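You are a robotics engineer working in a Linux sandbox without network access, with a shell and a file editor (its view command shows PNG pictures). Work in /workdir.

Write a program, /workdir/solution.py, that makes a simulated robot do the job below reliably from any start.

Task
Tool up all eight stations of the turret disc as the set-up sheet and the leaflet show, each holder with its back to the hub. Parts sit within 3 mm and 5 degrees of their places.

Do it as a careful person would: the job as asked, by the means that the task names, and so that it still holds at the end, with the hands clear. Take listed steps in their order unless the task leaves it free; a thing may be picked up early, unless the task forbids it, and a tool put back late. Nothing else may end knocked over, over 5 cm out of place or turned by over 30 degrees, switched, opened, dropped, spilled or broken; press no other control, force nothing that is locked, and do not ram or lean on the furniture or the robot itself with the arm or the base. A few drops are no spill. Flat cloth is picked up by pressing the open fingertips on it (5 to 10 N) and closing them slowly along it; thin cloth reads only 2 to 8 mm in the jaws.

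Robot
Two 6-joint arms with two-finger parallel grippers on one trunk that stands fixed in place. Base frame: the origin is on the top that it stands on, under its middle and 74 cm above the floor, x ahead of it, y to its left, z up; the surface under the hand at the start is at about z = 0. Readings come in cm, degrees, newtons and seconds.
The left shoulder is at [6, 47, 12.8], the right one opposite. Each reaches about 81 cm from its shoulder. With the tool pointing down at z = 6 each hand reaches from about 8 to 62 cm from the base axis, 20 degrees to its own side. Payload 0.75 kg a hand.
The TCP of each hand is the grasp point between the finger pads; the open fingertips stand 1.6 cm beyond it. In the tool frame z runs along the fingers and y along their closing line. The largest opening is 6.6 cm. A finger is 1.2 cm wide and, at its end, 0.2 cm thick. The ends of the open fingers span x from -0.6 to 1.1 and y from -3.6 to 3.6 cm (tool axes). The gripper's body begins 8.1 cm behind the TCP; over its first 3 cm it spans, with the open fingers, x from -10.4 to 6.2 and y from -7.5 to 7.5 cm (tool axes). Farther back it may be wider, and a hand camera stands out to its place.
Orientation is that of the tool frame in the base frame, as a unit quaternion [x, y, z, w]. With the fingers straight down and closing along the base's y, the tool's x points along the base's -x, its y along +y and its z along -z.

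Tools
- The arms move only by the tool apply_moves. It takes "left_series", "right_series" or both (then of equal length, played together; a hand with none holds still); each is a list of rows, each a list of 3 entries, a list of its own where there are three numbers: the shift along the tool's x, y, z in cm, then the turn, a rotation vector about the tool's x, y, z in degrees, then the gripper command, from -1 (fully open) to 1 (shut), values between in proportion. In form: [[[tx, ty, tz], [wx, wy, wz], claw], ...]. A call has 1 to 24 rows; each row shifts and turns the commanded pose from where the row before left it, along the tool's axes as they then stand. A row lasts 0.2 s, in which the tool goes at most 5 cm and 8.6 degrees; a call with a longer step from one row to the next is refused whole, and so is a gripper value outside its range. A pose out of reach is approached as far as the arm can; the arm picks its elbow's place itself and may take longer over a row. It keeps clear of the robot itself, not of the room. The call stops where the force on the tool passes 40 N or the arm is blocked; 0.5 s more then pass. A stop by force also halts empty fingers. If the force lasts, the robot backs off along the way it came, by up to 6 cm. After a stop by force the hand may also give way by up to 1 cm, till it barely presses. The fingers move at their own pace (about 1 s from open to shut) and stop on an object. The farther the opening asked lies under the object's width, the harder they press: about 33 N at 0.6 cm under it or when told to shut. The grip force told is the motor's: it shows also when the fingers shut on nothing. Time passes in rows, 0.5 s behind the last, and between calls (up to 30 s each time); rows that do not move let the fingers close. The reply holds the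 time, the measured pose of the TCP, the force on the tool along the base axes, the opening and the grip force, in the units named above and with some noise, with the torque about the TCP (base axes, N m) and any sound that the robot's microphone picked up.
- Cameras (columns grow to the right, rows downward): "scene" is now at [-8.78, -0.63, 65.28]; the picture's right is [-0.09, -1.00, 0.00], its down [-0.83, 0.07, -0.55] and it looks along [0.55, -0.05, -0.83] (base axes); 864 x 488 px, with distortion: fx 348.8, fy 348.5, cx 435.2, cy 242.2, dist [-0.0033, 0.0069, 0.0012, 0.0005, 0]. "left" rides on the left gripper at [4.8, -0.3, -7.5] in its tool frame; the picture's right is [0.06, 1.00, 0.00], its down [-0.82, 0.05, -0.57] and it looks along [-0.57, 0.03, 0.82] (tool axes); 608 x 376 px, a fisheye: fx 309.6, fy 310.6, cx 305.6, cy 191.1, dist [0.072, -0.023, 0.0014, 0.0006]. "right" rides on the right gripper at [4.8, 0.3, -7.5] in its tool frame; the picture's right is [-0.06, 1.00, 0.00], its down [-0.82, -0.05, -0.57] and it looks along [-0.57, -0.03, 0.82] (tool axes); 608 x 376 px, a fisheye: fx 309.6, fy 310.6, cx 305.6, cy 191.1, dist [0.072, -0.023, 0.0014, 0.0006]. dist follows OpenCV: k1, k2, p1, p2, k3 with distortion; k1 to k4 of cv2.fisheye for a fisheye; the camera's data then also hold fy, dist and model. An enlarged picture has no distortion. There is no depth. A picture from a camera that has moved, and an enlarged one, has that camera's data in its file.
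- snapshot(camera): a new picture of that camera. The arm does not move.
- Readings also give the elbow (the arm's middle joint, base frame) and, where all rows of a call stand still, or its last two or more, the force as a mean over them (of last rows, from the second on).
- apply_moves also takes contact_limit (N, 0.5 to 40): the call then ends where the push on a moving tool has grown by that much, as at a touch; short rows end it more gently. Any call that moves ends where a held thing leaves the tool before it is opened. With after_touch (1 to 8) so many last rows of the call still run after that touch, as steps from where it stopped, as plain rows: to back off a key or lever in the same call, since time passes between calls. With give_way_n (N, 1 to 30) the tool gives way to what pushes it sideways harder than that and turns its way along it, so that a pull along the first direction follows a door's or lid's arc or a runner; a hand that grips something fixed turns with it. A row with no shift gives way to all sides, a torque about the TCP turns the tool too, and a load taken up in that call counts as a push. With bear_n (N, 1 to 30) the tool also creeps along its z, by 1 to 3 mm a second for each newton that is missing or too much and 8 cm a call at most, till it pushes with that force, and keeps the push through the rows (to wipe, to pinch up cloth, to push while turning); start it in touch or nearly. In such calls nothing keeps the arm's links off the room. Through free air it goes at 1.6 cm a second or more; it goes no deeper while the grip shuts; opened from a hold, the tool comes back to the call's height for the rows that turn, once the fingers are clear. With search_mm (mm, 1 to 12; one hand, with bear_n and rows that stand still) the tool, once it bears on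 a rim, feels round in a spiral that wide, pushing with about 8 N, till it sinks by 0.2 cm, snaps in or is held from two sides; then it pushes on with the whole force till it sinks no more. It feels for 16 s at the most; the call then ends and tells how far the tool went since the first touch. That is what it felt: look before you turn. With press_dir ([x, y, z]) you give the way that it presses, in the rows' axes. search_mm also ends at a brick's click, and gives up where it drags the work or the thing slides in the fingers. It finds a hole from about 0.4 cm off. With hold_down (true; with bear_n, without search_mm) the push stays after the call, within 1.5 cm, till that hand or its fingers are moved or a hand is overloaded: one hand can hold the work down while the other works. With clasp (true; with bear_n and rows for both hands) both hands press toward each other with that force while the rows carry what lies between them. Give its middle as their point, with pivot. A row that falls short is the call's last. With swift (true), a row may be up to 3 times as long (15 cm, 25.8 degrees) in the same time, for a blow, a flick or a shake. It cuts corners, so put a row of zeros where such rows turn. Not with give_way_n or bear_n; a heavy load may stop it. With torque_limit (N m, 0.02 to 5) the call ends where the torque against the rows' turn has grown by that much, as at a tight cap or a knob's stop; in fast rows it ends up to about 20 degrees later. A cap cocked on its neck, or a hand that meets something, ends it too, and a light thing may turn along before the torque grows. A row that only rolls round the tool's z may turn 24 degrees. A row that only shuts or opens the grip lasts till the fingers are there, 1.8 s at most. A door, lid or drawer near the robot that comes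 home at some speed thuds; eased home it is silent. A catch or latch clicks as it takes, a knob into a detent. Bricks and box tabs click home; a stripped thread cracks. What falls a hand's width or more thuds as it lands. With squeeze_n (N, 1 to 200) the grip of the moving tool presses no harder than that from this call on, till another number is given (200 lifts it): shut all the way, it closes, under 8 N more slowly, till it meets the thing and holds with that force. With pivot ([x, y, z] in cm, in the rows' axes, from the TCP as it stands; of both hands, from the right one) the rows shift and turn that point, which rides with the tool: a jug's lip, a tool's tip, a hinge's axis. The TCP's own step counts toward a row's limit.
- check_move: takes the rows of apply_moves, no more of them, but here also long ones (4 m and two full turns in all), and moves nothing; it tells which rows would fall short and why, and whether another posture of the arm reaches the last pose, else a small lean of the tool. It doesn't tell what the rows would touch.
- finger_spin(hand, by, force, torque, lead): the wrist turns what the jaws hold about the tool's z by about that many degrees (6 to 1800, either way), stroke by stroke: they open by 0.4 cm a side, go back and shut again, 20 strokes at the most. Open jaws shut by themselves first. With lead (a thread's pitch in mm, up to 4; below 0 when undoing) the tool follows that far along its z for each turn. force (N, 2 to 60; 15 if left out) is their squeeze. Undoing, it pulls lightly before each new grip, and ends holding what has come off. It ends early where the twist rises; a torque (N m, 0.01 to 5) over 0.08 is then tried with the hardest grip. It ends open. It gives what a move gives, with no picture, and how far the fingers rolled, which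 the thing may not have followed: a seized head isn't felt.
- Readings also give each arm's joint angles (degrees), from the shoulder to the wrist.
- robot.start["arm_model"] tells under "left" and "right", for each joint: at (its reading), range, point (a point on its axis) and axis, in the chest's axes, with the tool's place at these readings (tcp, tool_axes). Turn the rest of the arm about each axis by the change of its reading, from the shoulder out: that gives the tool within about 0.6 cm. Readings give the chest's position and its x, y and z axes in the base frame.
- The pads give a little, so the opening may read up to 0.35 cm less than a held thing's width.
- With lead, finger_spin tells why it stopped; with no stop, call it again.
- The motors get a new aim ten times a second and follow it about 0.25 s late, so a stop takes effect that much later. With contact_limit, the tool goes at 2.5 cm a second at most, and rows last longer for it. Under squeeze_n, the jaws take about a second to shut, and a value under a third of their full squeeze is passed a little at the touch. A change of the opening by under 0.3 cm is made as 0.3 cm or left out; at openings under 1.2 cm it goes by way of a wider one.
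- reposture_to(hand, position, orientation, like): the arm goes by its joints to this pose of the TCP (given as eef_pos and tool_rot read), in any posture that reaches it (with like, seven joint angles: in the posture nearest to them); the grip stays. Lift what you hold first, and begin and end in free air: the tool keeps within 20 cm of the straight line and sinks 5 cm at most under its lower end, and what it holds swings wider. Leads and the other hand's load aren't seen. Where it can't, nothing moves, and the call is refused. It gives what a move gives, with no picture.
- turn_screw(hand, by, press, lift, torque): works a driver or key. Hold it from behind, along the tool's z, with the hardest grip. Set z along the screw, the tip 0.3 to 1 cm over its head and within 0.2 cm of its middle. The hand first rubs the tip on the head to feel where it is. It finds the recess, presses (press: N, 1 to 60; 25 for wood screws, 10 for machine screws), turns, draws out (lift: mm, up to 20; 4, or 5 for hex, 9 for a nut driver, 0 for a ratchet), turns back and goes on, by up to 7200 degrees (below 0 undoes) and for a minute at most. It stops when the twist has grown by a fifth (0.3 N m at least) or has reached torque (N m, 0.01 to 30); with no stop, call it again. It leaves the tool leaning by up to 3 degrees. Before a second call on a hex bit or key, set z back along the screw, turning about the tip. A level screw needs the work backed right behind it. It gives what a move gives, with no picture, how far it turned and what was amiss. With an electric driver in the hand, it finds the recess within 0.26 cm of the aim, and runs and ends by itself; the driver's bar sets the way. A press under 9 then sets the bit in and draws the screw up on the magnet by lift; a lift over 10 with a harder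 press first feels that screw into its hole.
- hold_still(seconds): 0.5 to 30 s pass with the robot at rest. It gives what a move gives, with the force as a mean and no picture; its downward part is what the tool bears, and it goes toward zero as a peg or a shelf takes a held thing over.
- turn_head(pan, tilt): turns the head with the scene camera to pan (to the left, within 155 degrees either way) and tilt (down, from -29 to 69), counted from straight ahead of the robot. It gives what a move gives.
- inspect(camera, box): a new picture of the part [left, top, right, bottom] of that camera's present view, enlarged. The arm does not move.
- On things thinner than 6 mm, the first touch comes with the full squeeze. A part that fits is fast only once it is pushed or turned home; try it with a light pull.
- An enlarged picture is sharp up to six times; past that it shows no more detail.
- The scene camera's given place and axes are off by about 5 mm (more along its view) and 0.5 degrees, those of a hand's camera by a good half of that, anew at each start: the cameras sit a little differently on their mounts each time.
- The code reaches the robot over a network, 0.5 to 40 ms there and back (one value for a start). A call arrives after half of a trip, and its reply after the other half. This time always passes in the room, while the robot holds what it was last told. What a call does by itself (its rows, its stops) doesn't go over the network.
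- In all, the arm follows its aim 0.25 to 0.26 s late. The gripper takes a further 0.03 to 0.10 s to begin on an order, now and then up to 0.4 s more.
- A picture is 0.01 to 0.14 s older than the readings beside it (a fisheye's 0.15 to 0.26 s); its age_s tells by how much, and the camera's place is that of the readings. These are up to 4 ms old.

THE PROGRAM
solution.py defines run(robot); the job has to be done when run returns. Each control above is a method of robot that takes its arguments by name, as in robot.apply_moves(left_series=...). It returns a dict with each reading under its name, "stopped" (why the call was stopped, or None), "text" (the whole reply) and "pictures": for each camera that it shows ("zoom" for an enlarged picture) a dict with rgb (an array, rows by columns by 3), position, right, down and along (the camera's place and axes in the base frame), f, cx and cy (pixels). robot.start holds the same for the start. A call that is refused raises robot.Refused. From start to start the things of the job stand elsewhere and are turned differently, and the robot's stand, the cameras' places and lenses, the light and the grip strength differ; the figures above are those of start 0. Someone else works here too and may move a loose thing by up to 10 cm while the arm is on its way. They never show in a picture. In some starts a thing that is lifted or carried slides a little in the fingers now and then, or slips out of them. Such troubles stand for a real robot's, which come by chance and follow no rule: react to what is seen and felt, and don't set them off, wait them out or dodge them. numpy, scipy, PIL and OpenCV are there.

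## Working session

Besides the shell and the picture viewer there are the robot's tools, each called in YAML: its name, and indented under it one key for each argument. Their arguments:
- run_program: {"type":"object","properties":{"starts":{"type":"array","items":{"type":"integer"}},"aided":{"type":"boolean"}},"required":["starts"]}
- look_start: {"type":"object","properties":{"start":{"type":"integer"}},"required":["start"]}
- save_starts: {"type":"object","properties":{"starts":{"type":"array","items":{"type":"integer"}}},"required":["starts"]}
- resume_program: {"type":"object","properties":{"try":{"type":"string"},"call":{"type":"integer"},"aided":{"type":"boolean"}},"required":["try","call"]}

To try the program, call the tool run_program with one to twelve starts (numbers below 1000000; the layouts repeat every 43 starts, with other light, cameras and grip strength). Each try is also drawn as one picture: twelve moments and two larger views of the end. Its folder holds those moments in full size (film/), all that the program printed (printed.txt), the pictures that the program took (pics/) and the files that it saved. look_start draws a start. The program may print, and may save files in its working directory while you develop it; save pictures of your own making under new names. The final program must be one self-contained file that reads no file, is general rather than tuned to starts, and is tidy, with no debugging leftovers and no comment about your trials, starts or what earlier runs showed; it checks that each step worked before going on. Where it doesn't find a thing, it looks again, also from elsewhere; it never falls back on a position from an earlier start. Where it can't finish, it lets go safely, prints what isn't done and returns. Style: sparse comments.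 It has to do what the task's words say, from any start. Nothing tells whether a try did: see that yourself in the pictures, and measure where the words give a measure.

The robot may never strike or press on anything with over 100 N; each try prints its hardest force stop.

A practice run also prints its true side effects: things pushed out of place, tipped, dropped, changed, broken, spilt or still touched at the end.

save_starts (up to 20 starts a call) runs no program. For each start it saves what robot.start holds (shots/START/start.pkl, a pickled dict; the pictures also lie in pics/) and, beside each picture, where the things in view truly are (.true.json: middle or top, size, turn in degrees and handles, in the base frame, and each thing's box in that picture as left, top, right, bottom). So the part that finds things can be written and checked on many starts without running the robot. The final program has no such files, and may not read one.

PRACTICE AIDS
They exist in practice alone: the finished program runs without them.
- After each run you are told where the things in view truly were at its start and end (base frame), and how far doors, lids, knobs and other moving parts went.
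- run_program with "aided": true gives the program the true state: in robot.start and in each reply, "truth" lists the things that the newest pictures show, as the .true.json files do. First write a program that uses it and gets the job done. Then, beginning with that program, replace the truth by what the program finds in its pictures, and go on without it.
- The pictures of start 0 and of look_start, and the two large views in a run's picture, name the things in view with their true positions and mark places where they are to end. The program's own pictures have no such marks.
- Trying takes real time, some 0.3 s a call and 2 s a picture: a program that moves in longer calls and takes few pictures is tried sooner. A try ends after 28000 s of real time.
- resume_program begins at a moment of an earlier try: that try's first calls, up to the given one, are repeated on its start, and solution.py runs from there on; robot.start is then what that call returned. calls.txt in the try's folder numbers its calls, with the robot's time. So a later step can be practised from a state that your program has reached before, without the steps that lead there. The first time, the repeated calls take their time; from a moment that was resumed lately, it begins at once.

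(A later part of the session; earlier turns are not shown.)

run_program:
  starts: [63,47,50,51,55,56]
  aided: true

```text
start 63: the program ran to its end; ended at 987 s after 798 calls; force stops 0; side effects: none; picture: runs/033_start63/film.png
truly, at the start (base frame, cm): black turning holder middle [19.2, 36.3, 1.8], turned -141.0 degrees; black turning holder middle [35.0, 33.0, 3.6], turned -90.0 degrees; black turning holder middle [49.6, 52.7, 1.8], turned 120.0 degrees; silver boring holder middle [28.0, 44.1, 3.9], turned -90.0 degrees; silver boring holder middle [35.0, 44.1, 3.9], turned -90.0 degrees; silver boring holder middle [49.9, 34.7, 3.3], turned -11.0 degrees; red station stopper middle [27.3, -4.1, 2.4], turned 19.0 degrees; red station stopper middle [22.5, -13.3, 2.4], turned 170.0 degrees; brass sleeve middle [21.4, -7.0, 1.9], turned 53.0 degrees; brass sleeve middle [16.1, -23.8, 1.9], turned 117.0 degrees; gold spot drill middle [30.5, -24.0, 4.3], turned -90.0 degrees; long reamer middle [37.5, -24.0, 6.2], turned -90.0 degrees; thick black drill middle [37.5, -30.0, 5.7], turned -90.0 degrees; set-up sheet middle [60.9, -14.5, 13.3], turned -92.0 degrees; leaflet middle [64.9, 34.0, 13.3], turned -93.0 degrees
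truly, at the end (base frame, cm): black turning holder middle [25.6, 10.0, 7.0], turned 180.0 degrees; black turning holder middle [45.0, 2.0, 7.0], turned -45.0 degrees; black turning holder middle [45.1, 18.0, 7.0], turned 45.0 degrees; silver boring holder middle [46.8, 10.0, 7.3], turned 0.0 degrees; silver boring holder middle [30.1, 17.0, 7.3], turned 135.0 degrees; silver boring holder middle [30.1, 3.1, 7.3], turned -135.0 degrees; red station stopper middle [37.0, 19.4, 6.4], turned -131.0 degrees; red station stopper middle [37.0, 0.6, 6.4], turned -175.0 degrees; brass sleeve middle [30.2, 16.9, 9.9], turned -9.0 degrees; brass sleeve middle [30.2, 3.2, 9.9], turned 103.0 degrees; gold spot drill middle [30.2, 3.2, 11.5], turned -70.0 degrees; long reamer middle [30.2, 16.9, 13.4], turned 45.0 degrees; thick black drill middle [46.7, 10.0, 12.9], turned -135.0 degrees
All eight stations are tooled up.

start 47: the program ran to its end; ended at 931 s after 772 calls; force stops 0; side effects: none; picture: runs/033_start47/film.png
truly, at the start (base frame, cm): black turning holder middle [15.3, 31.6, 1.3], turned 53.0 degrees; black turning holder middle [30.0, 23.0, 3.6], turned -90.0 degrees; black turning holder middle [37.0, 23.0, 3.6], turned -90.0 degrees; silver boring holder middle [29.2, 42.9, 3.3], turned 87.0 degrees; silver boring holder middle [30.0, 34.1, 3.9], turned -90.0 degrees; silver boring holder middle [37.0, 34.1, 3.9], turned -90.0 degrees; red station stopper middle [17.8, -22.9, 2.4], turned 81.0 degrees; red station stopper middle [44.0, -33.8, 2.4], turned -51.0 degrees; brass sleeve middle [17.7, -13.7, 1.9], turned -14.0 degrees; brass sleeve middle [33.0, -17.6, 1.9], turned -26.0 degrees; gold spot drill middle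 [25.5, -34.0, 4.3], turned -90.0 degrees; long reamer middle [32.5, -34.0, 6.2], turned -90.0 degrees; thick black drill middle [32.5, -40.0, 5.7], turned -90.0 degrees; leaflet middle [58.4, 22.7, 13.3], turned -84.0 degrees; set-up sheet middle [60.2, -25.1, 13.3], turned -96.0 degrees
truly, at the end (base frame, cm): black turning holder middle [40.0, -8.1, 7.0], turned -45.0 degrees; black turning holder middle [40.0, 8.1, 7.0], turned 45.0 degrees; black turning holder middle [20.6, 0.0, 7.0], turned -180.0 degrees; silver boring holder middle [25.0, -6.9, 7.3], turned -135.0 degrees; silver boring holder middle [41.8, 0.0, 7.3], turned 0.0 degrees; silver boring holder middle [25.1, 6.9, 7.3], turned 135.0 degrees; red station stopper middle [32.0, 9.4, 6.4], turned -54.0 degrees; red station stopper middle [32.0, -9.4, 6.4], turned -51.0 degrees; brass sleeve middle [25.1, -6.8, 9.9], turned -95.0 degrees; brass sleeve middle [25.2, 6.8, 9.9], turned 140.0 degrees; gold spot drill middle [25.2, -6.8, 11.5], turned -150.0 degrees; long reamer middle [25.2, 6.8, 13.4], turned 97.0 degrees; thick black drill middle [41.7, 0.0, 12.9], turned -104.0 degrees
All eight stations are tooled up.

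start 50: the program crashed; ended at 404 s after 295 calls; force stops 0; side effects: none; picture: runs/033_start50/film.png
truly, at the start (base frame, cm): black turning holder middle [15.5, 2.3, 1.8], turned -139.0 degrees; black turning holder middle [35.0, 23.0, 3.6], turned -90.0 degrees; black turning holder middle [44.8, 25.1, 3.7], turned -157.0 degrees; silver boring holder middle [10.1, 10.8, 3.3], turned 128.0 degrees; silver boring holder middle [35.0, 34.1, 3.9], turned -90.0 degrees; silver boring holder middle [51.1, 38.0, 3.3], turned -98.0 degrees; red station stopper middle [40.6, -44.6, 2.4], turned -153.0 degrees; red station stopper middle [51.3, -31.1, 2.4], turned 135.0 degrees; brass sleeve middle [13.1, -31.5, 1.9], turned 61.0 degrees; brass sleeve middle [41.9, -27.6, 1.9], turned -113.0 degrees; gold spot drill middle [30.5, -34.0, 4.3], turned -90.0 degrees; long reamer middle [37.5, -34.0, 6.2], turned -90.0 degrees; thick black drill middle [37.5, -40.0, 5.7], turned -90.0 degrees; leaflet middle [65.6, 23.5, 13.3], turned -92.0 degrees; set-up sheet middle [65.9, -24.8, 13.3], turned -93.0 degrees; masking tape middle [68.0, -56.0, 1.3], turned -90.0 degrees
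truly, at the end (base frame, cm): black turning holder middle [25.6, 0.0, 7.0], turned -180.0 degrees; black turning holder middle [45.1, 8.1, 7.0], turned 45.0 degrees; black turning holder middle [17.5, -15.5, 3.0], turned 170.0 degrees; silver boring holder middle [10.1, 10.8, 3.3], turned 128.0 degrees; silver boring holder middle [35.0, 34.1, 3.9], turned -90.0 degrees; silver boring holder middle [51.1, 38.0, 3.3], turned -98.0 degrees; red station stopper middle [40.6, -44.6, 2.4], turned -153.0 degrees; red station stopper middle [51.3, -31.1, 2.4], turned 135.0 degrees; brass sleeve middle [13.1, -31.5, 1.9], turned 61.0 degrees; gold spot drill middle [30.5, -34.0, 4.3], turned -90.0 degrees; thick black drill middle [37.5, -40.0, 5.7], turned -90.0 degrees
Traceback (most recent call last):
  File "solution.py", line 7, in run
    try: (exp1 if os.getcwd().split('start')[-1] in [] else sol).run(robot)
         ~~~~~~~~~~~~~~~~~~~~~~~~~~~~~~~~~~~~~~~~~~~~~~~~~~~~~~~~~~~^^^^^^^
  File "/workdir/dev/sol.py", line 2197, in run
    Job(robot).run()
    ~~~~~~~~~~~~~~^^
  File "/workdir/dev/sol.py", line 2186, in run
    going = self.attempt(self.step, 8)
  File "/workdir/dev/sol.py", line 2155, in attempt
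    action()
    ~~~~~~^^
  File "/workdir/dev/sol.py", line 2172, in step
    self.find_lost(kind)
    ~~~~~~~~~~~~~~^^^^^^
  File "/workdir/dev/sol.py", line 2079, in find_lost
    self.search(part.last_seen, (14, 14))
    ~~~~~~~~~~~^^^^^^^^^^^^^^^^^^^^^^^^^^
  File "/workdir/dev/sol.py", line 2073, in search
    self.find(views, centre, spans)
    ~~~~~~~~~^^^^^^^^^^^^^^^^^^^^^^
  File "/workdir/dev/sol.py", line 2051, in find
    for match in Finder(self.cell, views).parts([part.kind for part in lost], centre, spans):
                 ~~~~~~~~~~~~~~~~~~~~~~~~~~~~~~^^^^^^^^^^^^^^^^^^^^^^^^^^^^^^^^^^^^^^^^^^^^^
  File "/workdir/dev/sol.py", line 1489, in parts
    for place in self.blobs(hue, centre, spans, 2 * len(alike) + 3) if alike else []:
                 ~~~~~~~~~~^^^^^^^^^^^^^^^^^^^^^^^^^^^^^^^^^^^^^^^^
  File "/workdir/dev/sol.py", line 1402, in blobs
    levels.append(cv2.blur(total.clip(0).reshape(shape), (3, 3)).ravel())
                           ~~~~~~~~~~~~~~~~~~~~~^^^^^^^
ValueError: cannot reshape array of size 1 into shape (41,41)

start 51: the program ran to its end; ended at 1362 s after 997 calls; force stops 0; side effects: none; picture: runs/033_start51/film.png
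truly, at the start (base frame, cm): black turning holder middle [8.9, 31.4, 1.8], turned -129.0 degrees; black turning holder middle [35.0, 13.0, 3.6], turned -90.0 degrees; black turning holder middle [50.5, 27.7, 1.3], turned 65.0 degrees; silver boring holder middle [28.0, 24.1, 3.9], turned -90.0 degrees; silver boring holder middle [35.0, 24.1, 3.9], turned -90.0 degrees; silver boring holder middle [51.2, 11.5, 3.3], turned -38.0 degrees; red station stopper middle [50.6, -25.5, 2.4], turned 126.0 degrees; red station stopper middle [48.4, -44.1, 2.4], turned -104.0 degrees; brass sleeve middle [51.8, -19.0, 1.9], turned 130.0 degrees; brass sleeve middle [37.8, -54.6, 1.9], turned -180.0 degrees; gold spot drill middle [30.5, -44.0, 4.3], turned -90.0 degrees; long reamer middle [37.5, -44.0, 6.2], turned -90.0 degrees; thick black drill middle [37.5, -50.0, 5.7], turned -90.0 degrees; set-up sheet middle [66.6, -35.9, 13.3], turned -92.0 degrees
truly, at the end (base frame, cm): black turning holder middle [45.1, -1.9, 7.0], turned 45.0 degrees; black turning holder middle [25.6, -10.0, 7.0], turned 180.0 degrees; black turning holder middle [45.1, -18.0, 7.0], turned -44.0 degrees; silver boring holder middle [30.1, -3.1, 7.3], turned 135.0 degrees; silver boring holder middle [46.8, -10.0, 7.3], turned 0.0 degrees; silver boring holder middle [30.1, -16.9, 7.3], turned -134.0 degrees; red station stopper middle [37.0, -19.4, 6.4], turned -56.0 degrees; brass sleeve middle [30.2, -16.8, 9.9], turned -111.0 degrees; brass sleeve middle [30.2, -3.1, 9.9], turned -179.0 degrees; gold spot drill middle [30.2, -16.8, 11.5], turned -89.0 degrees; long reamer middle [30.2, -3.1, 13.4], turned 31.0 degrees; thick black drill middle [46.7, -10.0, 12.9], turned 0.0 degrees
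All eight stations are tooled up.

start 55: the program ran to its end; ended at 974 s after 788 calls; force stops 0; side effects: none; picture: runs/033_start55/film.png
truly, at the start (base frame, cm): black turning holder middle [20.1, 38.6, 1.8], turned 110.0 degrees; black turning holder middle [32.4, 45.5, 1.3], turned 169.0 degrees; black turning holder middle [46.9, 46.5, 1.3], turned 108.0 degrees; silver boring holder middle [12.0, 7.8, 3.3], turned 140.0 degrees; silver boring holder middle [35.0, 34.1, 3.9], turned -90.0 degrees; silver boring holder middle [51.2, 34.9, 3.3], turned -46.0 degrees; red station stopper middle [42.6, -29.2, 2.4], turned -139.0 degrees; red station stopper middle [15.6, -25.5, 2.4], turned 178.0 degrees; brass sleeve middle [45.6, -23.8, 1.9], turned -155.0 degrees; brass sleeve middle [19.6, 5.8, 1.9], turned 46.0 degrees; gold spot drill middle [30.5, -34.0, 4.3], turned -90.0 degrees; long reamer middle [37.5, -34.0, 6.2], turned -90.0 degrees; thick black drill middle [37.5, -40.0, 5.7], turned -90.0 degrees; leaflet middle [65.5, 20.3, 13.3], turned -90.0 degrees; set-up sheet middle [63.8, -27.6, 13.3], turned -90.0 degrees
truly, at the end (base frame, cm): black turning holder middle [45.0, -8.1, 7.0], turned -45.0 degrees; black turning holder middle [45.0, 8.1, 7.0], turned 45.0 degrees; black turning holder middle [25.6, 0.0, 7.0], turned 180.0 degrees; silver boring holder middle [30.1, -6.9, 7.3], turned -135.0 degrees; silver boring holder middle [46.8, 0.0, 7.3], turned 1.0 degrees; silver boring holder middle [30.1, 6.9, 7.3], turned 135.0 degrees; red station stopper middle [37.0, -9.4, 6.4], turned -41.0 degrees; red station stopper middle [37.0, 9.4, 6.4], turned 165.0 degrees; brass sleeve middle [30.2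, -6.8, 9.9], turned -140.0 degrees; brass sleeve middle [30.1, 6.8, 9.9], turned 47.0 degrees; gold spot drill middle [30.2, -6.8, 11.5], turned -30.0 degrees; long reamer middle [30.1, 6.8, 13.4], turned 164.0 degrees; thick black drill middle [46.7, 0.0, 12.9], turned 167.0 degrees
All eight stations are tooled up.

start 56: the program ran to its end; ended at 887 s after 725 calls; force stops 0; side effects: none; picture: runs/033_start56/film.png
truly, at the start (base frame, cm): black turning holder middle [23.0, 33.0, 3.6], turned -90.0 degrees; black turning holder middle [30.0, 33.0, 3.6], turned -90.0 degrees; black turning holder middle [39.7, 35.2, 3.6], turned -149.0 degrees; silver boring holder middle [13.1, 25.6, 3.3], turned 22.0 degrees; silver boring holder middle [30.0, 44.1, 3.9], turned -90.0 degrees; silver boring holder middle [45.4, 47.8, 3.3], turned 65.0 degrees; red station stopper middle [13.6, 6.3, 2.4], turned 170.0 degrees; red station stopper middle [15.7, -16.9, 2.4], turned 45.0 degrees; brass sleeve middle [13.5, -5.1, 1.9], turned 94.0 degrees; brass sleeve middle [43.8, -11.7, 1.9], turned 91.0 degrees; gold spot drill middle [25.5, -24.0, 4.3], turned -90.0 degrees; long reamer middle [32.5, -24.0, 6.2], turned -90.0 degrees; thick black drill middle [32.5, -30.0, 5.7], turned -90.0 degrees; set-up sheet middle [58.2, -12.9, 13.3], turned -93.0 degrees; leaflet middle [60.9, 39.8, 13.3], turned -92.0 degrees
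truly, at the end (base frame, cm): black turning holder middle [40.0, 1.9, 7.0], turned -45.0 degrees; black turning holder middle [20.6, 10.0, 7.0], turned -179.0 degrees; black turning holder middle [40.0, 18.1, 7.0], turned 45.0 degrees; silver boring holder middle [25.1, 3.1, 7.3], turned -135.0 degrees; silver boring holder middle [41.8, 10.0, 7.3], turned -2.0 degrees; silver boring holder middle [25.1, 17.0, 7.3], turned 135.0 degrees; red station stopper middle [32.0, 19.4, 6.4], turned 48.0 degrees; red station stopper middle [32.0, 0.6, 6.4], turned -165.0 degrees; brass sleeve middle [25.1, 16.9, 9.9], turned 90.0 degrees; brass sleeve middle [25.2, 3.2, 9.9], turned -13.0 degrees; gold spot drill middle [25.2, 3.2, 11.5], turned -165.0 degrees; long reamer middle [25.1, 16.9, 13.4], turned 28.0 degrees; thick black drill middle [41.7, 10.0, 12.9], turned -153.0 degrees; leaflet middle [60.9, 39.8, 13.3], turned -92.0 degrees
All eight stations are tooled up.
```

```bash
cd /workdir; sed -i 's/TROUBLE\\|no way/TROUBLE\\|narrow way\\|no way/; s/\\|NOTE//' tmp/sm; tmp/sm 032
```

```text
== 032_start* tail: cannot open '/workdir/runs/032_start*/printed.txt' for reading: No such file or directory
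grep: /workdir/runs/032_start*/log.txt: No such file or directory
```

```bash
cd /workdir; tmp/sm 033; tmp/lg 033_start50 'PLAN\|TROUBLE\|found\|see [lho][oef][olf]\|grip\|STOP\|survey\|way' 170 | tail -22
```

```text
== 033_start47 All eight stations are tooled up.
[931 c772 p131] end: wall 1150 cpu 131 MB 644
== 033_start50 ValueError: cannot reshape array of size 1 into shape (41,41)
[397 c290 p57] TROUBLE the BLK had to be laid down
[404 c295 p57] end: wall 611 cpu 88 MB 270
== 033_start51 All eight stations are tooled up.
[140 c107 p31] narrow way right 4 4.0
[496 c341 p65] TROUBLE the left arm stopped: stopped in row 3 (left hand): the held thing left the tool; the commanded pose is now the measured one
[651 c431 p79] TROUBLE the left arm stopped: stopped in row 4 (left hand): the held thing left the tool; the commanded pose is now the measured one
[920 c619 p107] narrow way right 4 3.0
[1132 c792 p134] TROUBLE the right arm stopped: stopped in row 5 (right hand): the held thing left the tool; the commanded pose is now the measured on
[1362 c997 p166] end: wall 1643 cpu 296 MB 632
== 033_start55 All eight stations are tooled up.
[288 c209 p49] TROUBLE the left arm stopped: stopped in row 8 (left hand): the held thing left the tool; the commanded pose is now the measured one
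[676 c530 p100] TROUBLE the right arm stopped: stopped in row 3 (right hand): the held thing left the tool; the commanded pose is now the measured one
[974 c788 p139] end: wall 1254 cpu 158 MB 640
== 033_start56 All eight stations are tooled up.
[756 c625 p111] narrow way right 4 1.5
[821 c674 p118] narrow way right 5 4.0
[887 c725 p125] end: wall 1104 cpu 126 MB 645
== 033_start63 All eight stations are tooled up.
[502 c378 p71] push (0, 0) 0.42
[987 c798 p137] end: wall 1264 cpu 139 MB 645
[264 c184 p45] see offered 0.71 139 d[0.03 0.23 0.29][-0.7 -0.1 0.1] true black [16.5, 1.9, 16.4] y-5.0 t80
[272 c191 p45] grip 3.56 3.56 [-0.02 0.01 0.03] [0.15 0.14 -0.34] d[0.08 0.08 0.04][-0.1 -0. -0.1] [-0.9 -5.6 1.6 0.16 0.08 0.16]
[283 c200 p46] see held 0.68 131 d[0.12 -0.02 -0.16][0.1 0.9 0.7] 80.6 true black [16.5, 2.0, 16.5] y-5.0 t80
[283 c200 p46] PLAN BLK 1 at [16.8 1.9 16.6], ln 81, yaw -5 cost 0.1 right
[292 c204 p47] see held 0.77 130 d[0.01 -0.01 -0.03][0.4 0.1 0.1] 0.8 true black [25.2, -0.5, 11.7] y-180.0 t1
[310 c224 p49] see held 0.74 130 d[-0. -0. -0.][0. -0. 0.] 0.3 true black [25.6, 0.0, 7.0] y-180.0 t0
[316 c231 p51] PLAN BLK 4 at [45.7 24.6 6.8], ln 170, yaw -158 cost 7.2 left w1.2 lean6 c1.7 > right w3.6 lean76 c0.4
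[332 c239 p52] see loose 0.53 150 20.8 d[0.11 -0.04 0.04][0.4 -1.2 -0.] true black [44.8, 25.1, 3.7] y-157.0 t6
[339 c246 p52] grip 1.17 1.17 [-0.07 0.04 -0.04] [-0.17 -0.02 -0.08] d[-0.1 -0.02 -0.11][-0.1 -0. -0.4] [2.2 -2.9 6. 0.22 0.09 0.05]
[342 c248 p53] see held 0.51 103 d[0.05 0.03 -0.03][-0.1 2.2 0.2] 172.9 true black [44.8, 25.1, 8.2] y-158.0 t7
[342 c248 p53] see held 0.51 103 d[0.05 0.03 -0.03][-0.1 2.2 0.2] 172.9 true black [44.8, 25.1, 8.2] y-158.0 t7
[342 c248 p53] PLAN BLK 4 at [45.9 24.6 11.1], ln 173, yaw -159 cost 5.5 left > right w3.6 lean78 c0.4
[351 c254 p54] see held 0.52 98 d[-0.02 0. 0.03][0.1 0.3 0.2] 78.3 true black [20.0, 0.2, 16.1] y72.0 t101
[351 c254 p54] see held 0.52 98 d[-0.02 0. 0.03][0.1 0.3 0.2] 78.3 true black [20.0, 0.2, 16.1] y72.0 t101
[357 c258 p55] see offered 0.48 155 d[-0.09 0.25 0.22][1.3 0.1 0.9] true black [20.0, 0.2, 16.1] y72.0 t101
[364 c265 p55] grip 3.56 3.56 [-0.01 -0.04 -0.02] [-0.28 0.25 -0.12] d[0.09 0.04 -0.03][0. -0.2 0.2] [-1.6 -5.6 1.7 -0.13 -0.05 0.07]
[376 c274 p56] see held 0.38 138 d[-0.1 -0.03 0.1][0.2 0.1 0.5] 80.0 true black [20.0, 0.2, 16.3] y72.0 t101
[376 c274 p56] see held 0.38 138 d[-0.1 -0.03 0.1][0.2 0.1 0.5] 80.0 true black [20.0, 0.2, 16.3] y72.0 t101
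[383 c278 p57] see held 0.4 137 d[0.01 -0.03 0.06][0.1 -0. 0.2] 0.2 true black [15.2, -19.3, 9.1] y-134.0 t179
[383 c278 p57] see held 0.4 137 d[0.01 -0.03 0.06][0.1 -0. 0.2] 0.2 true black [15.2, -19.3, 9.1] y-134.0 t179
[397 c290 p57] TROUBLE the BLK had to be laid down
[404 c295 p57] STOP right [75. -10.1 98.8 -3.5 92.9 -87.2] time_s: 403.6
```

```bash
cd /workdir; tail -32 runs/033_start50/log.txt | cut -c1-330 | grep -v "^left\|^chest\|^head"; tmp/lg 033_start51 '  seat' 150 | grep red; tmp/lg 033_start50 'match BLK\|found BLK' 150 | grep " \[4[0-9]\.[0-9]* 2"
```

```text
[ 364 c265 p55]   grip 3.56 3.56 [-0.01 -0.04 -0.02] [-0.28  0.25 -0.12] d[ 0.09  0.04 -0.03][ 0.  -0.2  0.2] [-1.6  -5.6   1.7  -0.13 -0.05  0.07]
[ 376 c274 p56]   see held 0.38 138 d[-0.1  -0.03  0.1 ][0.2 0.1 0.5] 80.0 true black [20.0, 0.2, 16.3] y72.0 t101
[ 376 c274 p56]   see held 0.38 138 d[-0.1  -0.03  0.1 ][0.2 0.1 0.5] 80.0 true black [20.0, 0.2, 16.3] y72.0 t101
[ 383 c278 p57]   see held 0.4 137 d[ 0.01 -0.03  0.06][ 0.1 -0.   0.2] 0.2 true black [15.2, -19.3, 9.1] y-134.0 t179
[ 383 c278 p57]   see held 0.4 137 d[ 0.01 -0.03  0.06][ 0.1 -0.   0.2] 0.2 true black [15.2, -19.3, 9.1] y-134.0 t179
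[ 397 c290 p57] TROUBLE the black holder had to be laid down
[ 404 c295 p57]       NOTE apply_moves heard: thud
[ 404 c295 p57]       NOTE apply_moves stopped in row 11 (right hand): the held thing left the tool; the commanded pose is now the measured one
[ 404 c295 p57]    STOP right [ 75.  -10.1  98.8  -3.5  92.9 -87.2] time_s: 403.6
right_eef_pos: [14.99, -18.29, 24.14]
right_tool_rot: [0.987, -0.156, 0.029, 0.017]
right_wrist_force: [0.3, 1.0, 1.7]
right_moment: [-0.21, 0.0, -0.05]
right_finger_gap: 1.06
right_grasp_force: 0.0
right_joint angles: [75.0, -10.1, 0.0, 98.8, -3.6, 92.9, -87.3]
right_elbow: [6.19, -46.41, 43.4]
right joints allow a turn about the tool's z of: [260.0, -80.0]
heard: thud
stopped in row 11 (right hand): the held thing left the tool; the commanded pose is now the meas
[ 404 c295 p57] end: wall 611 cpu 88 MB 270
[1005 c686 p119] seat 0.59 90 d[-0.01 -0.01 0.][0. -0.1 0.] true red s [37.0, -19.4, 6.4] y-56.0 t0
[1060 c735 p126] seat 0.67 82 d[0.01 0. -0.01][-0.1 0. -0.] true red s [37.0, -0.6, 6.4] y-103.0 t0
```

```bash
cd /workdir && wc -l src/*.py && cat src/a_geometry.py src/b_models.py
```

```text
   226 src/a_geometry.py
   261 src/b_models.py
   300 src/c_arm.py
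   190 src/d_vision.py
   389 src/e_cell.py
   133 src/f_finder.py
   296 src/g_planner.py
   397 src/h_job.py
     5 src/z_run.py
  2197 total
"""Tools up the turret disc. Lengths are in cm and angles in radians, unless a name says degrees."""
import collections
import contextlib
import functools
import itertools

import cv2
import numpy as np
from scipy.optimize import least_squares
from scipy.spatial import ConvexHull, cKDTree
from scipy.spatial.transform import Rotation

rad, deg, norm = np.radians, np.degrees, np.linalg.norm
X, Y, Z = np.eye(3)


class Trouble(Exception):
    """A step did not go as planned."""


# ---------------------------------------------------------------- poses

def pose(R=np.eye(3), p=(0, 0, 0)):
    R, p = np.asarray(R), np.asarray(p, float)
    T = np.zeros(np.broadcast_shapes(R.shape[:-2], p.shape[:-1]) + (4, 4))
    T[..., :3, :3], T[..., :3, 3], T[..., 3, 3] = R, p, 1
    return T


def shift(p):
    return pose(p=p)


def inv(T):
    R = T[..., :3, :3].swapaxes(-1, -2)
    return pose(R, -(R @ T[..., :3, 3:])[..., 0])


def move(T, P):
    P = np.asarray(P, float)
    if P.ndim == 1:
        return T[..., :3, :3] @ P + T[..., :3, 3]
    return P @ T[..., :3, :3].swapaxes(-1, -2) + T[..., None, :3, 3]


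def turn(axis, angle):
    angle = np.asarray(angle, float)
    i, j = (axis + 1) % 3, (axis + 2) % 3
    R = np.zeros(angle.shape + (3, 3))
    R[..., axis, axis] = 1
    R[..., i, i] = R[..., j, j] = np.cos(angle)
    R[..., j, i] = np.sin(angle)
    R[..., i, j] = -R[..., j, i]
    return R


rx, ry, rz = (functools.partial(turn, axis) for axis in range(3))


def twist(d):
    d = np.asarray(d, float)
    return pose(Rotation.from_rotvec(d[..., 3:]).as_matrix(), d[..., :3])


def untwist(T):
    return np.concatenate([T[..., :3, 3], Rotation.from_matrix(T[..., :3, :3]).as_rotvec()], -1)


def turned(T, point, axis, degrees):
    return [shift(point) @ twist([0, 0, 0, *rad(angle) * axis]) @ shift(-point) @ T for angle in degrees]


def flat(x, y, yaw):
    return pose(rz(yaw), [x, y, 0])


def yaw_of(T):
    return np.arctan2(T[1, 0], T[0, 0])


def unit(v):
    return v / (norm(v, axis=-1, keepdims=True) + 1e-12)


# ---------------------------------------------------------------- shapes

FAR = 3.0  # clearances are not told apart beyond this


def polygon(radius, sides, z):
    a = (np.arange(sides) + 0.5) * 2 * np.pi / sides
    return np.c_[radius * np.cos(a), radius * np.sin(a), np.full(sides, z)]


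def rectangle(x0, x1, y0, y1, z):
    return np.array([[x0, y0, z], [x1, y0, z], [x1, y1, z], [x0, y1, z]], float)


def along(a, b, step):
    n = max(2, round(norm(b - a) / step))
    return a + np.outer((np.arange(n) + 0.5) / n, b - a)


class Shape:
    """Convex solids, for clearance and occlusion, and the edges that a camera sees of them."""

    def __init__(self, step=0.25, skin_step=0.7):
        self.step, self.skin_step = step, skin_step
        self.hulls, self.cones, self.bores, self.marks = [], [], [], []
        self.skin = np.zeros((0, 3))

    def line(self, a, b):
        P = along(a, b, self.step)
        self.marks.append(np.c_[P, np.tile(unit(b - a), (len(P), 1)), P])

    def loop(self, P):
        for a, b in zip(P, np.roll(P, 1, 0)):
            self.line(a, b)

    def ring(self, centre, radius, axis=2, sunk=0.0):
        n = max(8, round(2 * np.pi * radius / self.step))
        a = 2 * np.pi * (np.arange(n)[:, None] + 0.5) / n
        u, v, w = np.roll(np.eye(3), -axis - 1, 0)
        P = centre + radius * (np.cos(a) * u + np.sin(a) * v)
        self.marks.append(np.c_[P - sunk * w, np.cos(a) * v - np.sin(a) * u, P])

    def loft(self, *sections, edges=True):
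        corners, ways = np.vstack(sections), np.vstack([np.eye(3), -np.eye(3)])
        planes = np.vstack([ConvexHull(corners).equations, np.c_[ways, -(corners @ ways.T).max(0)]])
        self.hulls.append(planes[np.unique(planes.round(4), axis=0, return_index=True)[1]])
        ends = [(a, b) for P in (sections[0], sections[-1]) for a, b in zip(P, np.roll(P, 1, 0))]
        sides = [(a, b) for P, Q in zip(sections, sections[1:]) for a, b in zip(P, Q)]
        long = [along(a, b, self.skin_step) for a, b in ends + sides if norm(b - a) > 1.2 * self.skin_step]
        self.skin = np.vstack([self.skin, *sections, *long])
        for a, b in (ends + sides) * edges:
            self.line(a, b)

    def box(self, x0, x1, y0, y1, z0, z1, edges=True):
        self.loft(rectangle(x0, x1, y0, y1, z0), rectangle(x0, x1, y0, y1, z1), edges=edges)

    def cone(self, r0, r1, z0, z1):
        self.loft(polygon(r0, 12, z0), polygon(r1, 12, z1), edges=False)
        self.cones.append((r0, r1, z0, z1))

    def drum(self, radius, z0, z1):
        self.cone(radius, radius, z0, z1)
        self.ring(z0 * Z, radius)
        self.ring(z1 * Z, radius)

    def bore(self, centre, radius, depth):
        self.ring(centre, radius, sunk=0.1)
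        self.ring(centre, radius, sunk=depth)
        self.bores.append((centre, radius, self.marks.pop()))

    def done(self):
        most = max(map(len, self.hulls))
        planes = np.stack([h[np.arange(most) % len(h)] for h in self.hulls], 1).astype(np.float32)
        self.normals, self.offsets = planes[..., :3], planes[..., 3:]
        low, high = self.skin.min(0), self.skin.max(0)
        self.mid, self.half = (low + high) / 2, (high - low) / 2
        self.radius = norm(self.skin - self.mid, axis=1).max()
        self.marks = np.vstack(self.marks) if self.marks else np.zeros((0, 9))
        return self

    def edges(self, eye):
        """Rows of: a point, its edge's direction, and the point to test for being hidden."""
        rows = [self.marks]
        for r0, r1, z0, z1 in self.cones:
            share = (r0 + (r1 - r0) * (eye[2] - z0) / (z1 - z0)) / max(np.hypot(*eye[:2]), 1e-6)
            for side in (-1, 1) * int(abs(share) < 1):
                out = rz(np.arctan2(eye[1], eye[0]) + side * np.arccos(share))[:, 0]
                P = along(r0 * out + z0 * Z, r1 * out + z1 * Z, self.step)
                rows.append(np.c_[P, np.tile(unit(P[1] - P[0]), (len(P), 1)), P])
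        for centre, radius, floor in self.bores:
            if eye[2] > centre[2]:
                through = eye + (floor[:, :3] - eye) * (eye[2] - centre[2]) / (eye[2] - floor[:, 2:3])
                rows.append(np.c_[floor[:, :6], through][norm(through - centre, axis=1) < radius - 0.08])
        return np.vstack(rows)

    def _over_planes(self, V):
        return (self.normals.reshape(-1, 3) @ V.T.astype(np.float32)).reshape(*self.normals.shape[:2], len(V))

    def distance(self, P, far=FAR):
        near = (np.abs(P - self.mid) < self.half + far).all(-1)
        d = np.full(near.shape, far)
        if near.any():
            d[near] = np.minimum((self._over_planes(P[near]) + self.offsets).max(0).min(0), far)
        return d

    def hides(self, eye, P, grow=-0.02):
        start = self._over_planes(eye[None]) + self.offsets - grow
        rate = self._over_planes(P - eye)
        t = -start / np.where(np.abs(rate) < 1e-9, 1e-9, rate)
        enter = np.where(rate <= -1e-9, t, 0).max(0).clip(0)
        leave = np.where(rate > -1e-9, t, 1).min(0).clip(None, 1)
        return (enter < leave).any(0)


def clearance(a, poses, b, T):
    """How far shape a, at each of the poses, stays from shape b at T."""
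    A = inv(T) @ poses
    gap = np.full(len(A), FAR)
    near = norm(np.maximum(np.abs(move(A, a.mid) - b.mid) - b.half, 0), axis=1) < a.radius + FAR
    if near.any():
        A = A[near]
        gap[near] = np.minimum(b.distance(move(A, a.skin)).min(1), a.distance(move(inv(A), b.skin)).min(1))
    return gap


def apart(shape, A, B):
    """How far the shape's points move at the most between the two poses."""
    return norm(move(A, shape.skin) - move(B, shape.skin), axis=1).max()


class Thing:
    def __init__(self, shape, T):
        self.shape, self.T = shape, T

    def distance(self, P, far=FAR):
        return self.shape.distance(move(inv(self.T), P), far)


def block(*bounds):
    s = Shape(skin_step=3)
    s.box(*bounds, edges=False)
    return s.done()


# ---------------------------------------------------------------- the work place

DISC_TOP, HUB_TOP, RACK_TOP, STATION_RADIUS = 7.0, 7.86, 3.59, 9.41
TRIANGLE = np.array([[-1.58, 0, HUB_TOP + 0.02], [0.78, 1.18, HUB_TOP + 0.02], [0.78, -1.18, HUB_TOP + 0.02]])
HOLDER_HOLES = [(x, y, 0.95) for x in (-7, 0, 7) for y in (-4, 5.5)]
TOOL_HOLES = [(-3.5, 9, 0.97), (-3.5, 3, 0.97), (3.5, 9, 1.17), (3.5, 3, 1.17)]
DRILL_HOLES = [(-3.5, -3, 0.75), (3.5, -3, 0.75), (3.5, -9, 1.15)]


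def station(number):
    """A part's frame at that station, in the disc's frame, whose -x points to station 1."""
    R = rz(np.pi + (number - 1) * np.pi / 4)
    return pose(R, R[:, 0] * STATION_RADIUS + DISC_TOP * Z)


def disc_shape():
    s = Shape(0.6, 1.0)
    for apothem, z0, z1 in ((12.78, 2.95, DISC_TOP), (7.465, DISC_TOP, HUB_TOP)):
        s.loft(*(polygon(apothem / np.cos(np.pi / 8), 8, z) for z in (z0, z1)))
    s.box(-9.93, 9.93, -9.93, 9.93, 0, 1.0)
    s.box(-3, 3, -12.7, 12.7, 0, 2.95, edges=False)
    s.step = 0.4
    for k in range(8):
        s.ring(station(k)[:3, 3], 0.96)
        s.ring(station(k)[:3, 0] * 2.6 + 7.93 * Z, 0.45)
    return s.done()


def rack_shape(half_x, half_y, holes):
    s = Shape(0.6, 1.0)
    s.box(-half_x, half_x, -half_y, half_y, 0, RACK_TOP)
    s.step = 0.3
    for x, y, radius in holes:
        s.ring(np.array([x, y, RACK_TOP]), radius)
    return s.done()


def stand_shape():
    s = Shape(1.0, 2.0)
    foot, ridge = rectangle(-9.65, 9.65, -21, 21, 0), rectangle(-0.1, 0.1, -21, 21, 26.5)
    s.loft(foot, ridge, edges=False)
    s.loop(np.array([foot[0], foot[3], ridge[3], ridge[0]]))
    return s.done()


def post_shape(*tiers):
    s = Shape(skin_step=2.5)
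    for radius, z0, z1 in tiers:
        s.loft(polygon(radius, 8, z0), polygon(radius, 8, z1), edges=False)
    return s.done()


def add_fingers(s, gap, recess=0.0):
    sections = [(1.6, -0.58, 0.58, 0.22), (-1, -1.4, 1.4, 1.3), (-3.2, -2.1, 2.2, 2.2), (-5.3, -2.7, 3, 2.6),
                (-8.1, -2.3, 2.3, 2.9)]
    for side in (1, -1):
        s.loft(*(rectangle(x0, x1, side * (gap / 2 + recess * max(0, -z - 1)), side * (gap / 2 + t), z)
                 for z, x0, x1, t in sections), edges=False)
    return s


@functools.lru_cache(None)
def fingers_shape(gap):
    """The fingers as they hide things: behind the pads their inner faces draw back."""
    return add_fingers(Shape(skin_step=3), gap, 0.2).done()


@functools.lru_cache(None)
def _gripper_shape(gap):
    s = add_fingers(Shape(skin_step=0.9), gap)
    s.skin_step = 1.6
    for bounds in ((-3.6, 3.6, -7.9, 7.9, -11.6, -7.8), (2.5, 6.6, -1.6, 1.6, -9.9, -6.9),
                   (-10.9, -2, -2.9, 2.9, -15.4, -9.1), (-3.7, 3.7, -3.7, 3.7, -22, -11.3)):
        s.box(*bounds, edges=False)
    return s.done()


def gripper_shape(gap):
    return _gripper_shape(round(gap * 5) / 5)


DISC = disc_shape()
HOLDER_RACK = rack_shape(10.5, 9.5, HOLDER_HOLES)
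TOOL_RACK = rack_shape(6.5, 12, TOOL_HOLES)
STAND = stand_shape()
HEAD_POST = post_shape((6, 0, 3), (3.5, 3, 60))
ARM_BASE = post_shape((11.3, 0, 2), (7.2, 2, 16))
WALL = block(-40, 90, -10, 10, 0, 80)
LINK = block(-1, 31, -3.5, 3.5, -3.5, 3.5)


# ---------------------------------------------------------------- the parts
# A part's frame lies on its axis where it sits on its seat, with z up and x to its front.

def black_holder_shape():
    s = Shape()
    s.box(-1.78, 2.58, -1.78, 1.78, 0.02, 2.98)
    s.box(2.58, 5.22, -0.585, 0.585, 1.13, 2.32)
    s.loft(*(np.array([[4.45, 0, z], [5.05, 0.49, z], [5.83, 0, z], [5.05, -0.49, z]]) for z in (2.32, 2.66)))
    s.drum(0.8, -2.86, 0)
    for x in (-0.435, 1.374):
        s.ring(np.array([x, 0, 3.16]), 0.43)
    return s.done()


BORE_X, BORE_Z, BORE_DEPTH = 0.3, 3.6, 3.1
SET_SCREWS = np.array([[2.73, 0, 1.34], [2.73, 0, 2.63]])


def silver_holder_shape():
    s = Shape()
    s.box(-1.79, 2.59, -1.79, 1.79, 0.01, BORE_Z)
    s.drum(0.8, -2.86, 0)
    s.ring(np.array([BORE_X, 0, BORE_Z]), 1.15)
    s.bore(np.array([BORE_X, 0, BORE_Z]), 1.03, BORE_DEPTH)
    for centre in SET_SCREWS:
        s.ring(centre, 0.35, axis=0)
    return s.done()


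def stopper_shape():
    s = Shape()
    s.drum(1.5, 0.05, 1.65)
    s.ring(1.8 * Z, 1.3)
    s.drum(0.8, -2.86, 0.05)
    return s.done()


SLEEVE_TOP = 1.2


def sleeve_shape():
    s = Shape(0.2)
    s.drum(1.35, 0.02, SLEEVE_TOP)
    s.drum(0.99, -2.5, 0.02)
    s.ring(SLEEVE_TOP * Z, 0.74)
    s.ring(SLEEVE_TOP * Z, 0.626, sunk=0.13)
    return s.done()


def drill_shape(radius, depth, shank, flutes, length):
    """shank, flutes and length tell how far from the tail each of them ends."""
    s = Shape(0.12)
    s.cone(radius, radius, -depth, shank - depth)
    s.cone(0.95 * radius, 0.95 * radius, shank - depth, flutes - depth)
    s.cone(0.95 * radius, 0.02, flutes - depth, length - depth)
    for height, share in ((0.05, 0.98), (shank, 1), (flutes, 0.95)):
        s.ring((height - depth) * Z, share * radius)
    s.step = 0.3
    return s.done()


TABLE, BLUE, STEEL, RED, BRASS = range(5)
UPRIGHT, OVERTURNED, ON_SIDES = np.eye(3), rx(np.pi), [rx(np.pi / 2), rx(-np.pi / 2)]
Pinch = collections.namedtuple("Pinch", "centre axis width backs cost")
Grasps = collections.namedtuple("Grasps", "grips widths costs")
WIDE, MEDIUM, NARROW = 1.7, 1.2, 0.9  # by how much the jaws open beyond the part
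APPROACH, LIFT = 4.5, 4.6


class Kind:
    """A kind of part.

    rests: the ways in which it can lie on a level top. mouth: where it takes the next part.
    pinches: where the fingers may close on it, with the TCP short of that centre by one of the backs.
    """

    def __init__(self, name, shape, hue, weight, rests, pinches, is_round=True, is_drill=False, mouth=None):
        self.name, self.shape, self.hue, self.weight = name, shape, hue, weight
        self.pinches, self.mouth = pinches, mouth
        self.is_round, self.is_drill, self.depth = is_round, is_drill, -shape.skin[:, 2].min()
        self.shank = min(shape.cones, key=lambda cone: cone[2])[0]
        self.balance = shape.mid if is_round else np.array([0.5, 0, 1.3])
        self.least_score = 0.3 if is_drill else 0.38
        self.spins = pose(rz(rad(np.arange(0, 360, 15 if is_round else 360))))
        self.lookalikes = [pose()]
        self.rests = []
        for R in rests:
            yaws = [0] if is_round and abs(R[2, 2]) > 0.99 else range(0, 360, 10)
            foot = [*(R @ shape.mid)[:2], (shape.skin @ R[2]).min()]
            self.rests += [pose(rz(rad(yaw))) @ pose(R, -np.array(foot)) for yaw in yaws]

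    def is_by_shank(self, width):
        return not self.is_round and 1.3 < width < 1.9

    def stroke(self, grips):
        """How far behind each grip the hand is clear of the part."""
        P = move(inv(grips), self.shape.skin)
        return np.maximum(APPROACH, 2.3 - np.where(np.abs(P[..., 0]) < 1.5, P[..., 2], 0).min(-1))

    def backed(self, grips):
        """The step back from each grip by its stroke."""
        return shift(-self.stroke(grips)[..., None] * Z)

    def grasps(self):
        """The tool's poses in the part's frame."""
        found = []
        for centre, axis, width, backs, cost in self.pinches:
            first = -Z if abs(axis[2]) < 0.5 else X
            angles = rad(np.arange(0, 181 if self.is_round else 360, 15))
            for back, y in itertools.product(backs, (axis, -axis)):
                z = np.outer(np.cos(angles), first) + np.outer(np.sin(angles), np.cross(axis, first))
                grips = pose(np.stack([np.cross(y, z), 0 * z + y, z], -1), centre - back * z)
                for spare, room in ((0.3, 0.03), (NARROW, 0.22), (WIDE, 0.22)):
                    grips = grips[clearance(gripper_shape(width + spare), grips, self.shape, pose()) > room]
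                found += [(grip, width, cost + 0.8 * (back - backs[0])) for grip in grips]
        return Grasps(*map(np.array, zip(*found)))


def drill(name, radius, depth, shank, flutes, length, hue, weight):
    heights = np.arange(depth + 1.9 if radius < 1 else 5.8, flutes - 0.3, 1.1)
    pinches = [Pinch((h - depth) * Z, X, 2 * radius, (0.3, 1.15), 0.15 * (h - 6)) for h in heights]
    pinches += [Pinch((h - depth) * Z, X, 2 * radius, (0.3, 1.15), 0.5) for h in (1.3, 3.5)]
    shape = drill_shape(radius, depth, shank, flutes, length)
    return Kind(name, shape, hue, weight, [UPRIGHT, ry(np.pi / 2)], pinches, is_drill=True)


SHANK = [Pinch(-1.75 * Z, rz(rad(a))[:, 0], 1.6, (0.4, 0.9), 4) for a in (0, 20, 45, 70, 90, 110, 135, 160)]
BLACK = Kind("black holder", black_holder_shape(), STEEL, 4.3,
             [UPRIGHT, OVERTURNED, *ON_SIDES, ry(rad(42)), ry(-np.pi / 2)],
             [Pinch((0.3, 0, 1.55), Y, 3.56, (0.5, 1.3, 2.1), 0), Pinch((2, 0, 1.55), Z, 3.05, (0.5, 1.2), 0.5),
              Pinch((-1.45, 0, 1.55), Z, 3.05, (0.8, 1.4), 1.5), Pinch((0.4, 0, 1.55), Z, 3.05, (2.75,), 2),
              Pinch((3.8, 0, 1.72), Y, 1.17, (0.4, 0.9), 1.2), Pinch((3.7, 0, 1.72), Z, 1.19, (0.7, 1.1), 1.5),
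              Pinch((0.4, 0, 1.2), X, 4.36, (2.5,), 2), Pinch((0.4, 0, 0.2), X, 4.36, (0.8, 1.5), 2), *SHANK],
             is_round=False)
SILVER = Kind("silver holder", silver_holder_shape(), STEEL, 4.0,
              [UPRIGHT, OVERTURNED, *ON_SIDES, ry(np.pi / 2), ry(-np.pi / 2)],
              [Pinch((0.3, 0, 1.7), Y, 3.58, (0.5, 1.3, 2.1), 0), Pinch((0.45, 0, 2), X, 4.48, (0.6, 1.2, 2), 0.6),
               Pinch((2, 0, 1.8), Z, 3.6, (0.5, 1.2), 0.5), *SHANK],
              is_round=False, mouth=shift([BORE_X, 0, BORE_Z]))
SILVER.lookalikes.append(flat(0.8, 0, np.pi))
STOPPER = Kind("red stopper", stopper_shape(), RED, 0.5, [UPRIGHT, OVERTURNED, ry(rad(86))],
               [Pinch(1.05 * Z, X, 3.0, (0.45, 0.75, 1.1), 0), Pinch(-1.75 * Z, X, 1.6, (0.4, 0.9), 0.8)])
SLEEVE = Kind("brass sleeve", sleeve_shape(), BRASS, 0.9, [UPRIGHT, OVERTURNED, ry(rad(84))],
              [Pinch(0.75 * Z, X, 2.7, (0.6, 0.95, 1.2), 0), Pinch(-1.5 * Z, X, 1.98, (0.4, 0.9), 0.5)],
              mouth=shift(SLEEVE_TOP * Z))
GOLD_DRILL = drill("gold drill", 0.6, 4.2, 4.85, 7.35, 7.8, BRASS, 0.7)
REAMER = drill("reamer", 0.6, 4.2, 6.55, 11.42, 11.5, STEEL, 1.0)
BLACK_DRILL = drill("black drill", 1.0, 3.0, 4.0, 9.85, 10.5, STEEL, 2.4)

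# The set-up sheet's stations, in the order of the leaflet's steps.
STEPS = [(BLACK, (1, 4, 6)), (SILVER, (2, 5, 8)), (STOPPER, (3, 7)), (SLEEVE, (2, 8)),
         (GOLD_DRILL, (2,)), (REAMER, (8,)), (BLACK_DRILL, (5,))]


class Part(Thing):
    """T is None while its place is unknown; arm is set while it is held, and station once it is seated."""

    def __init__(self, kind, T=None):
        super().__init__(kind.shape, T)
        self.kind, self.arm, self.station, self.stowed, self.last_seen = kind, None, None, False, np.zeros(3)

    def lose(self):
        self.last_seen, self.T = self.centre, None

    @property
    def centre(self):
        return move(self.T, self.shape.mid)
```

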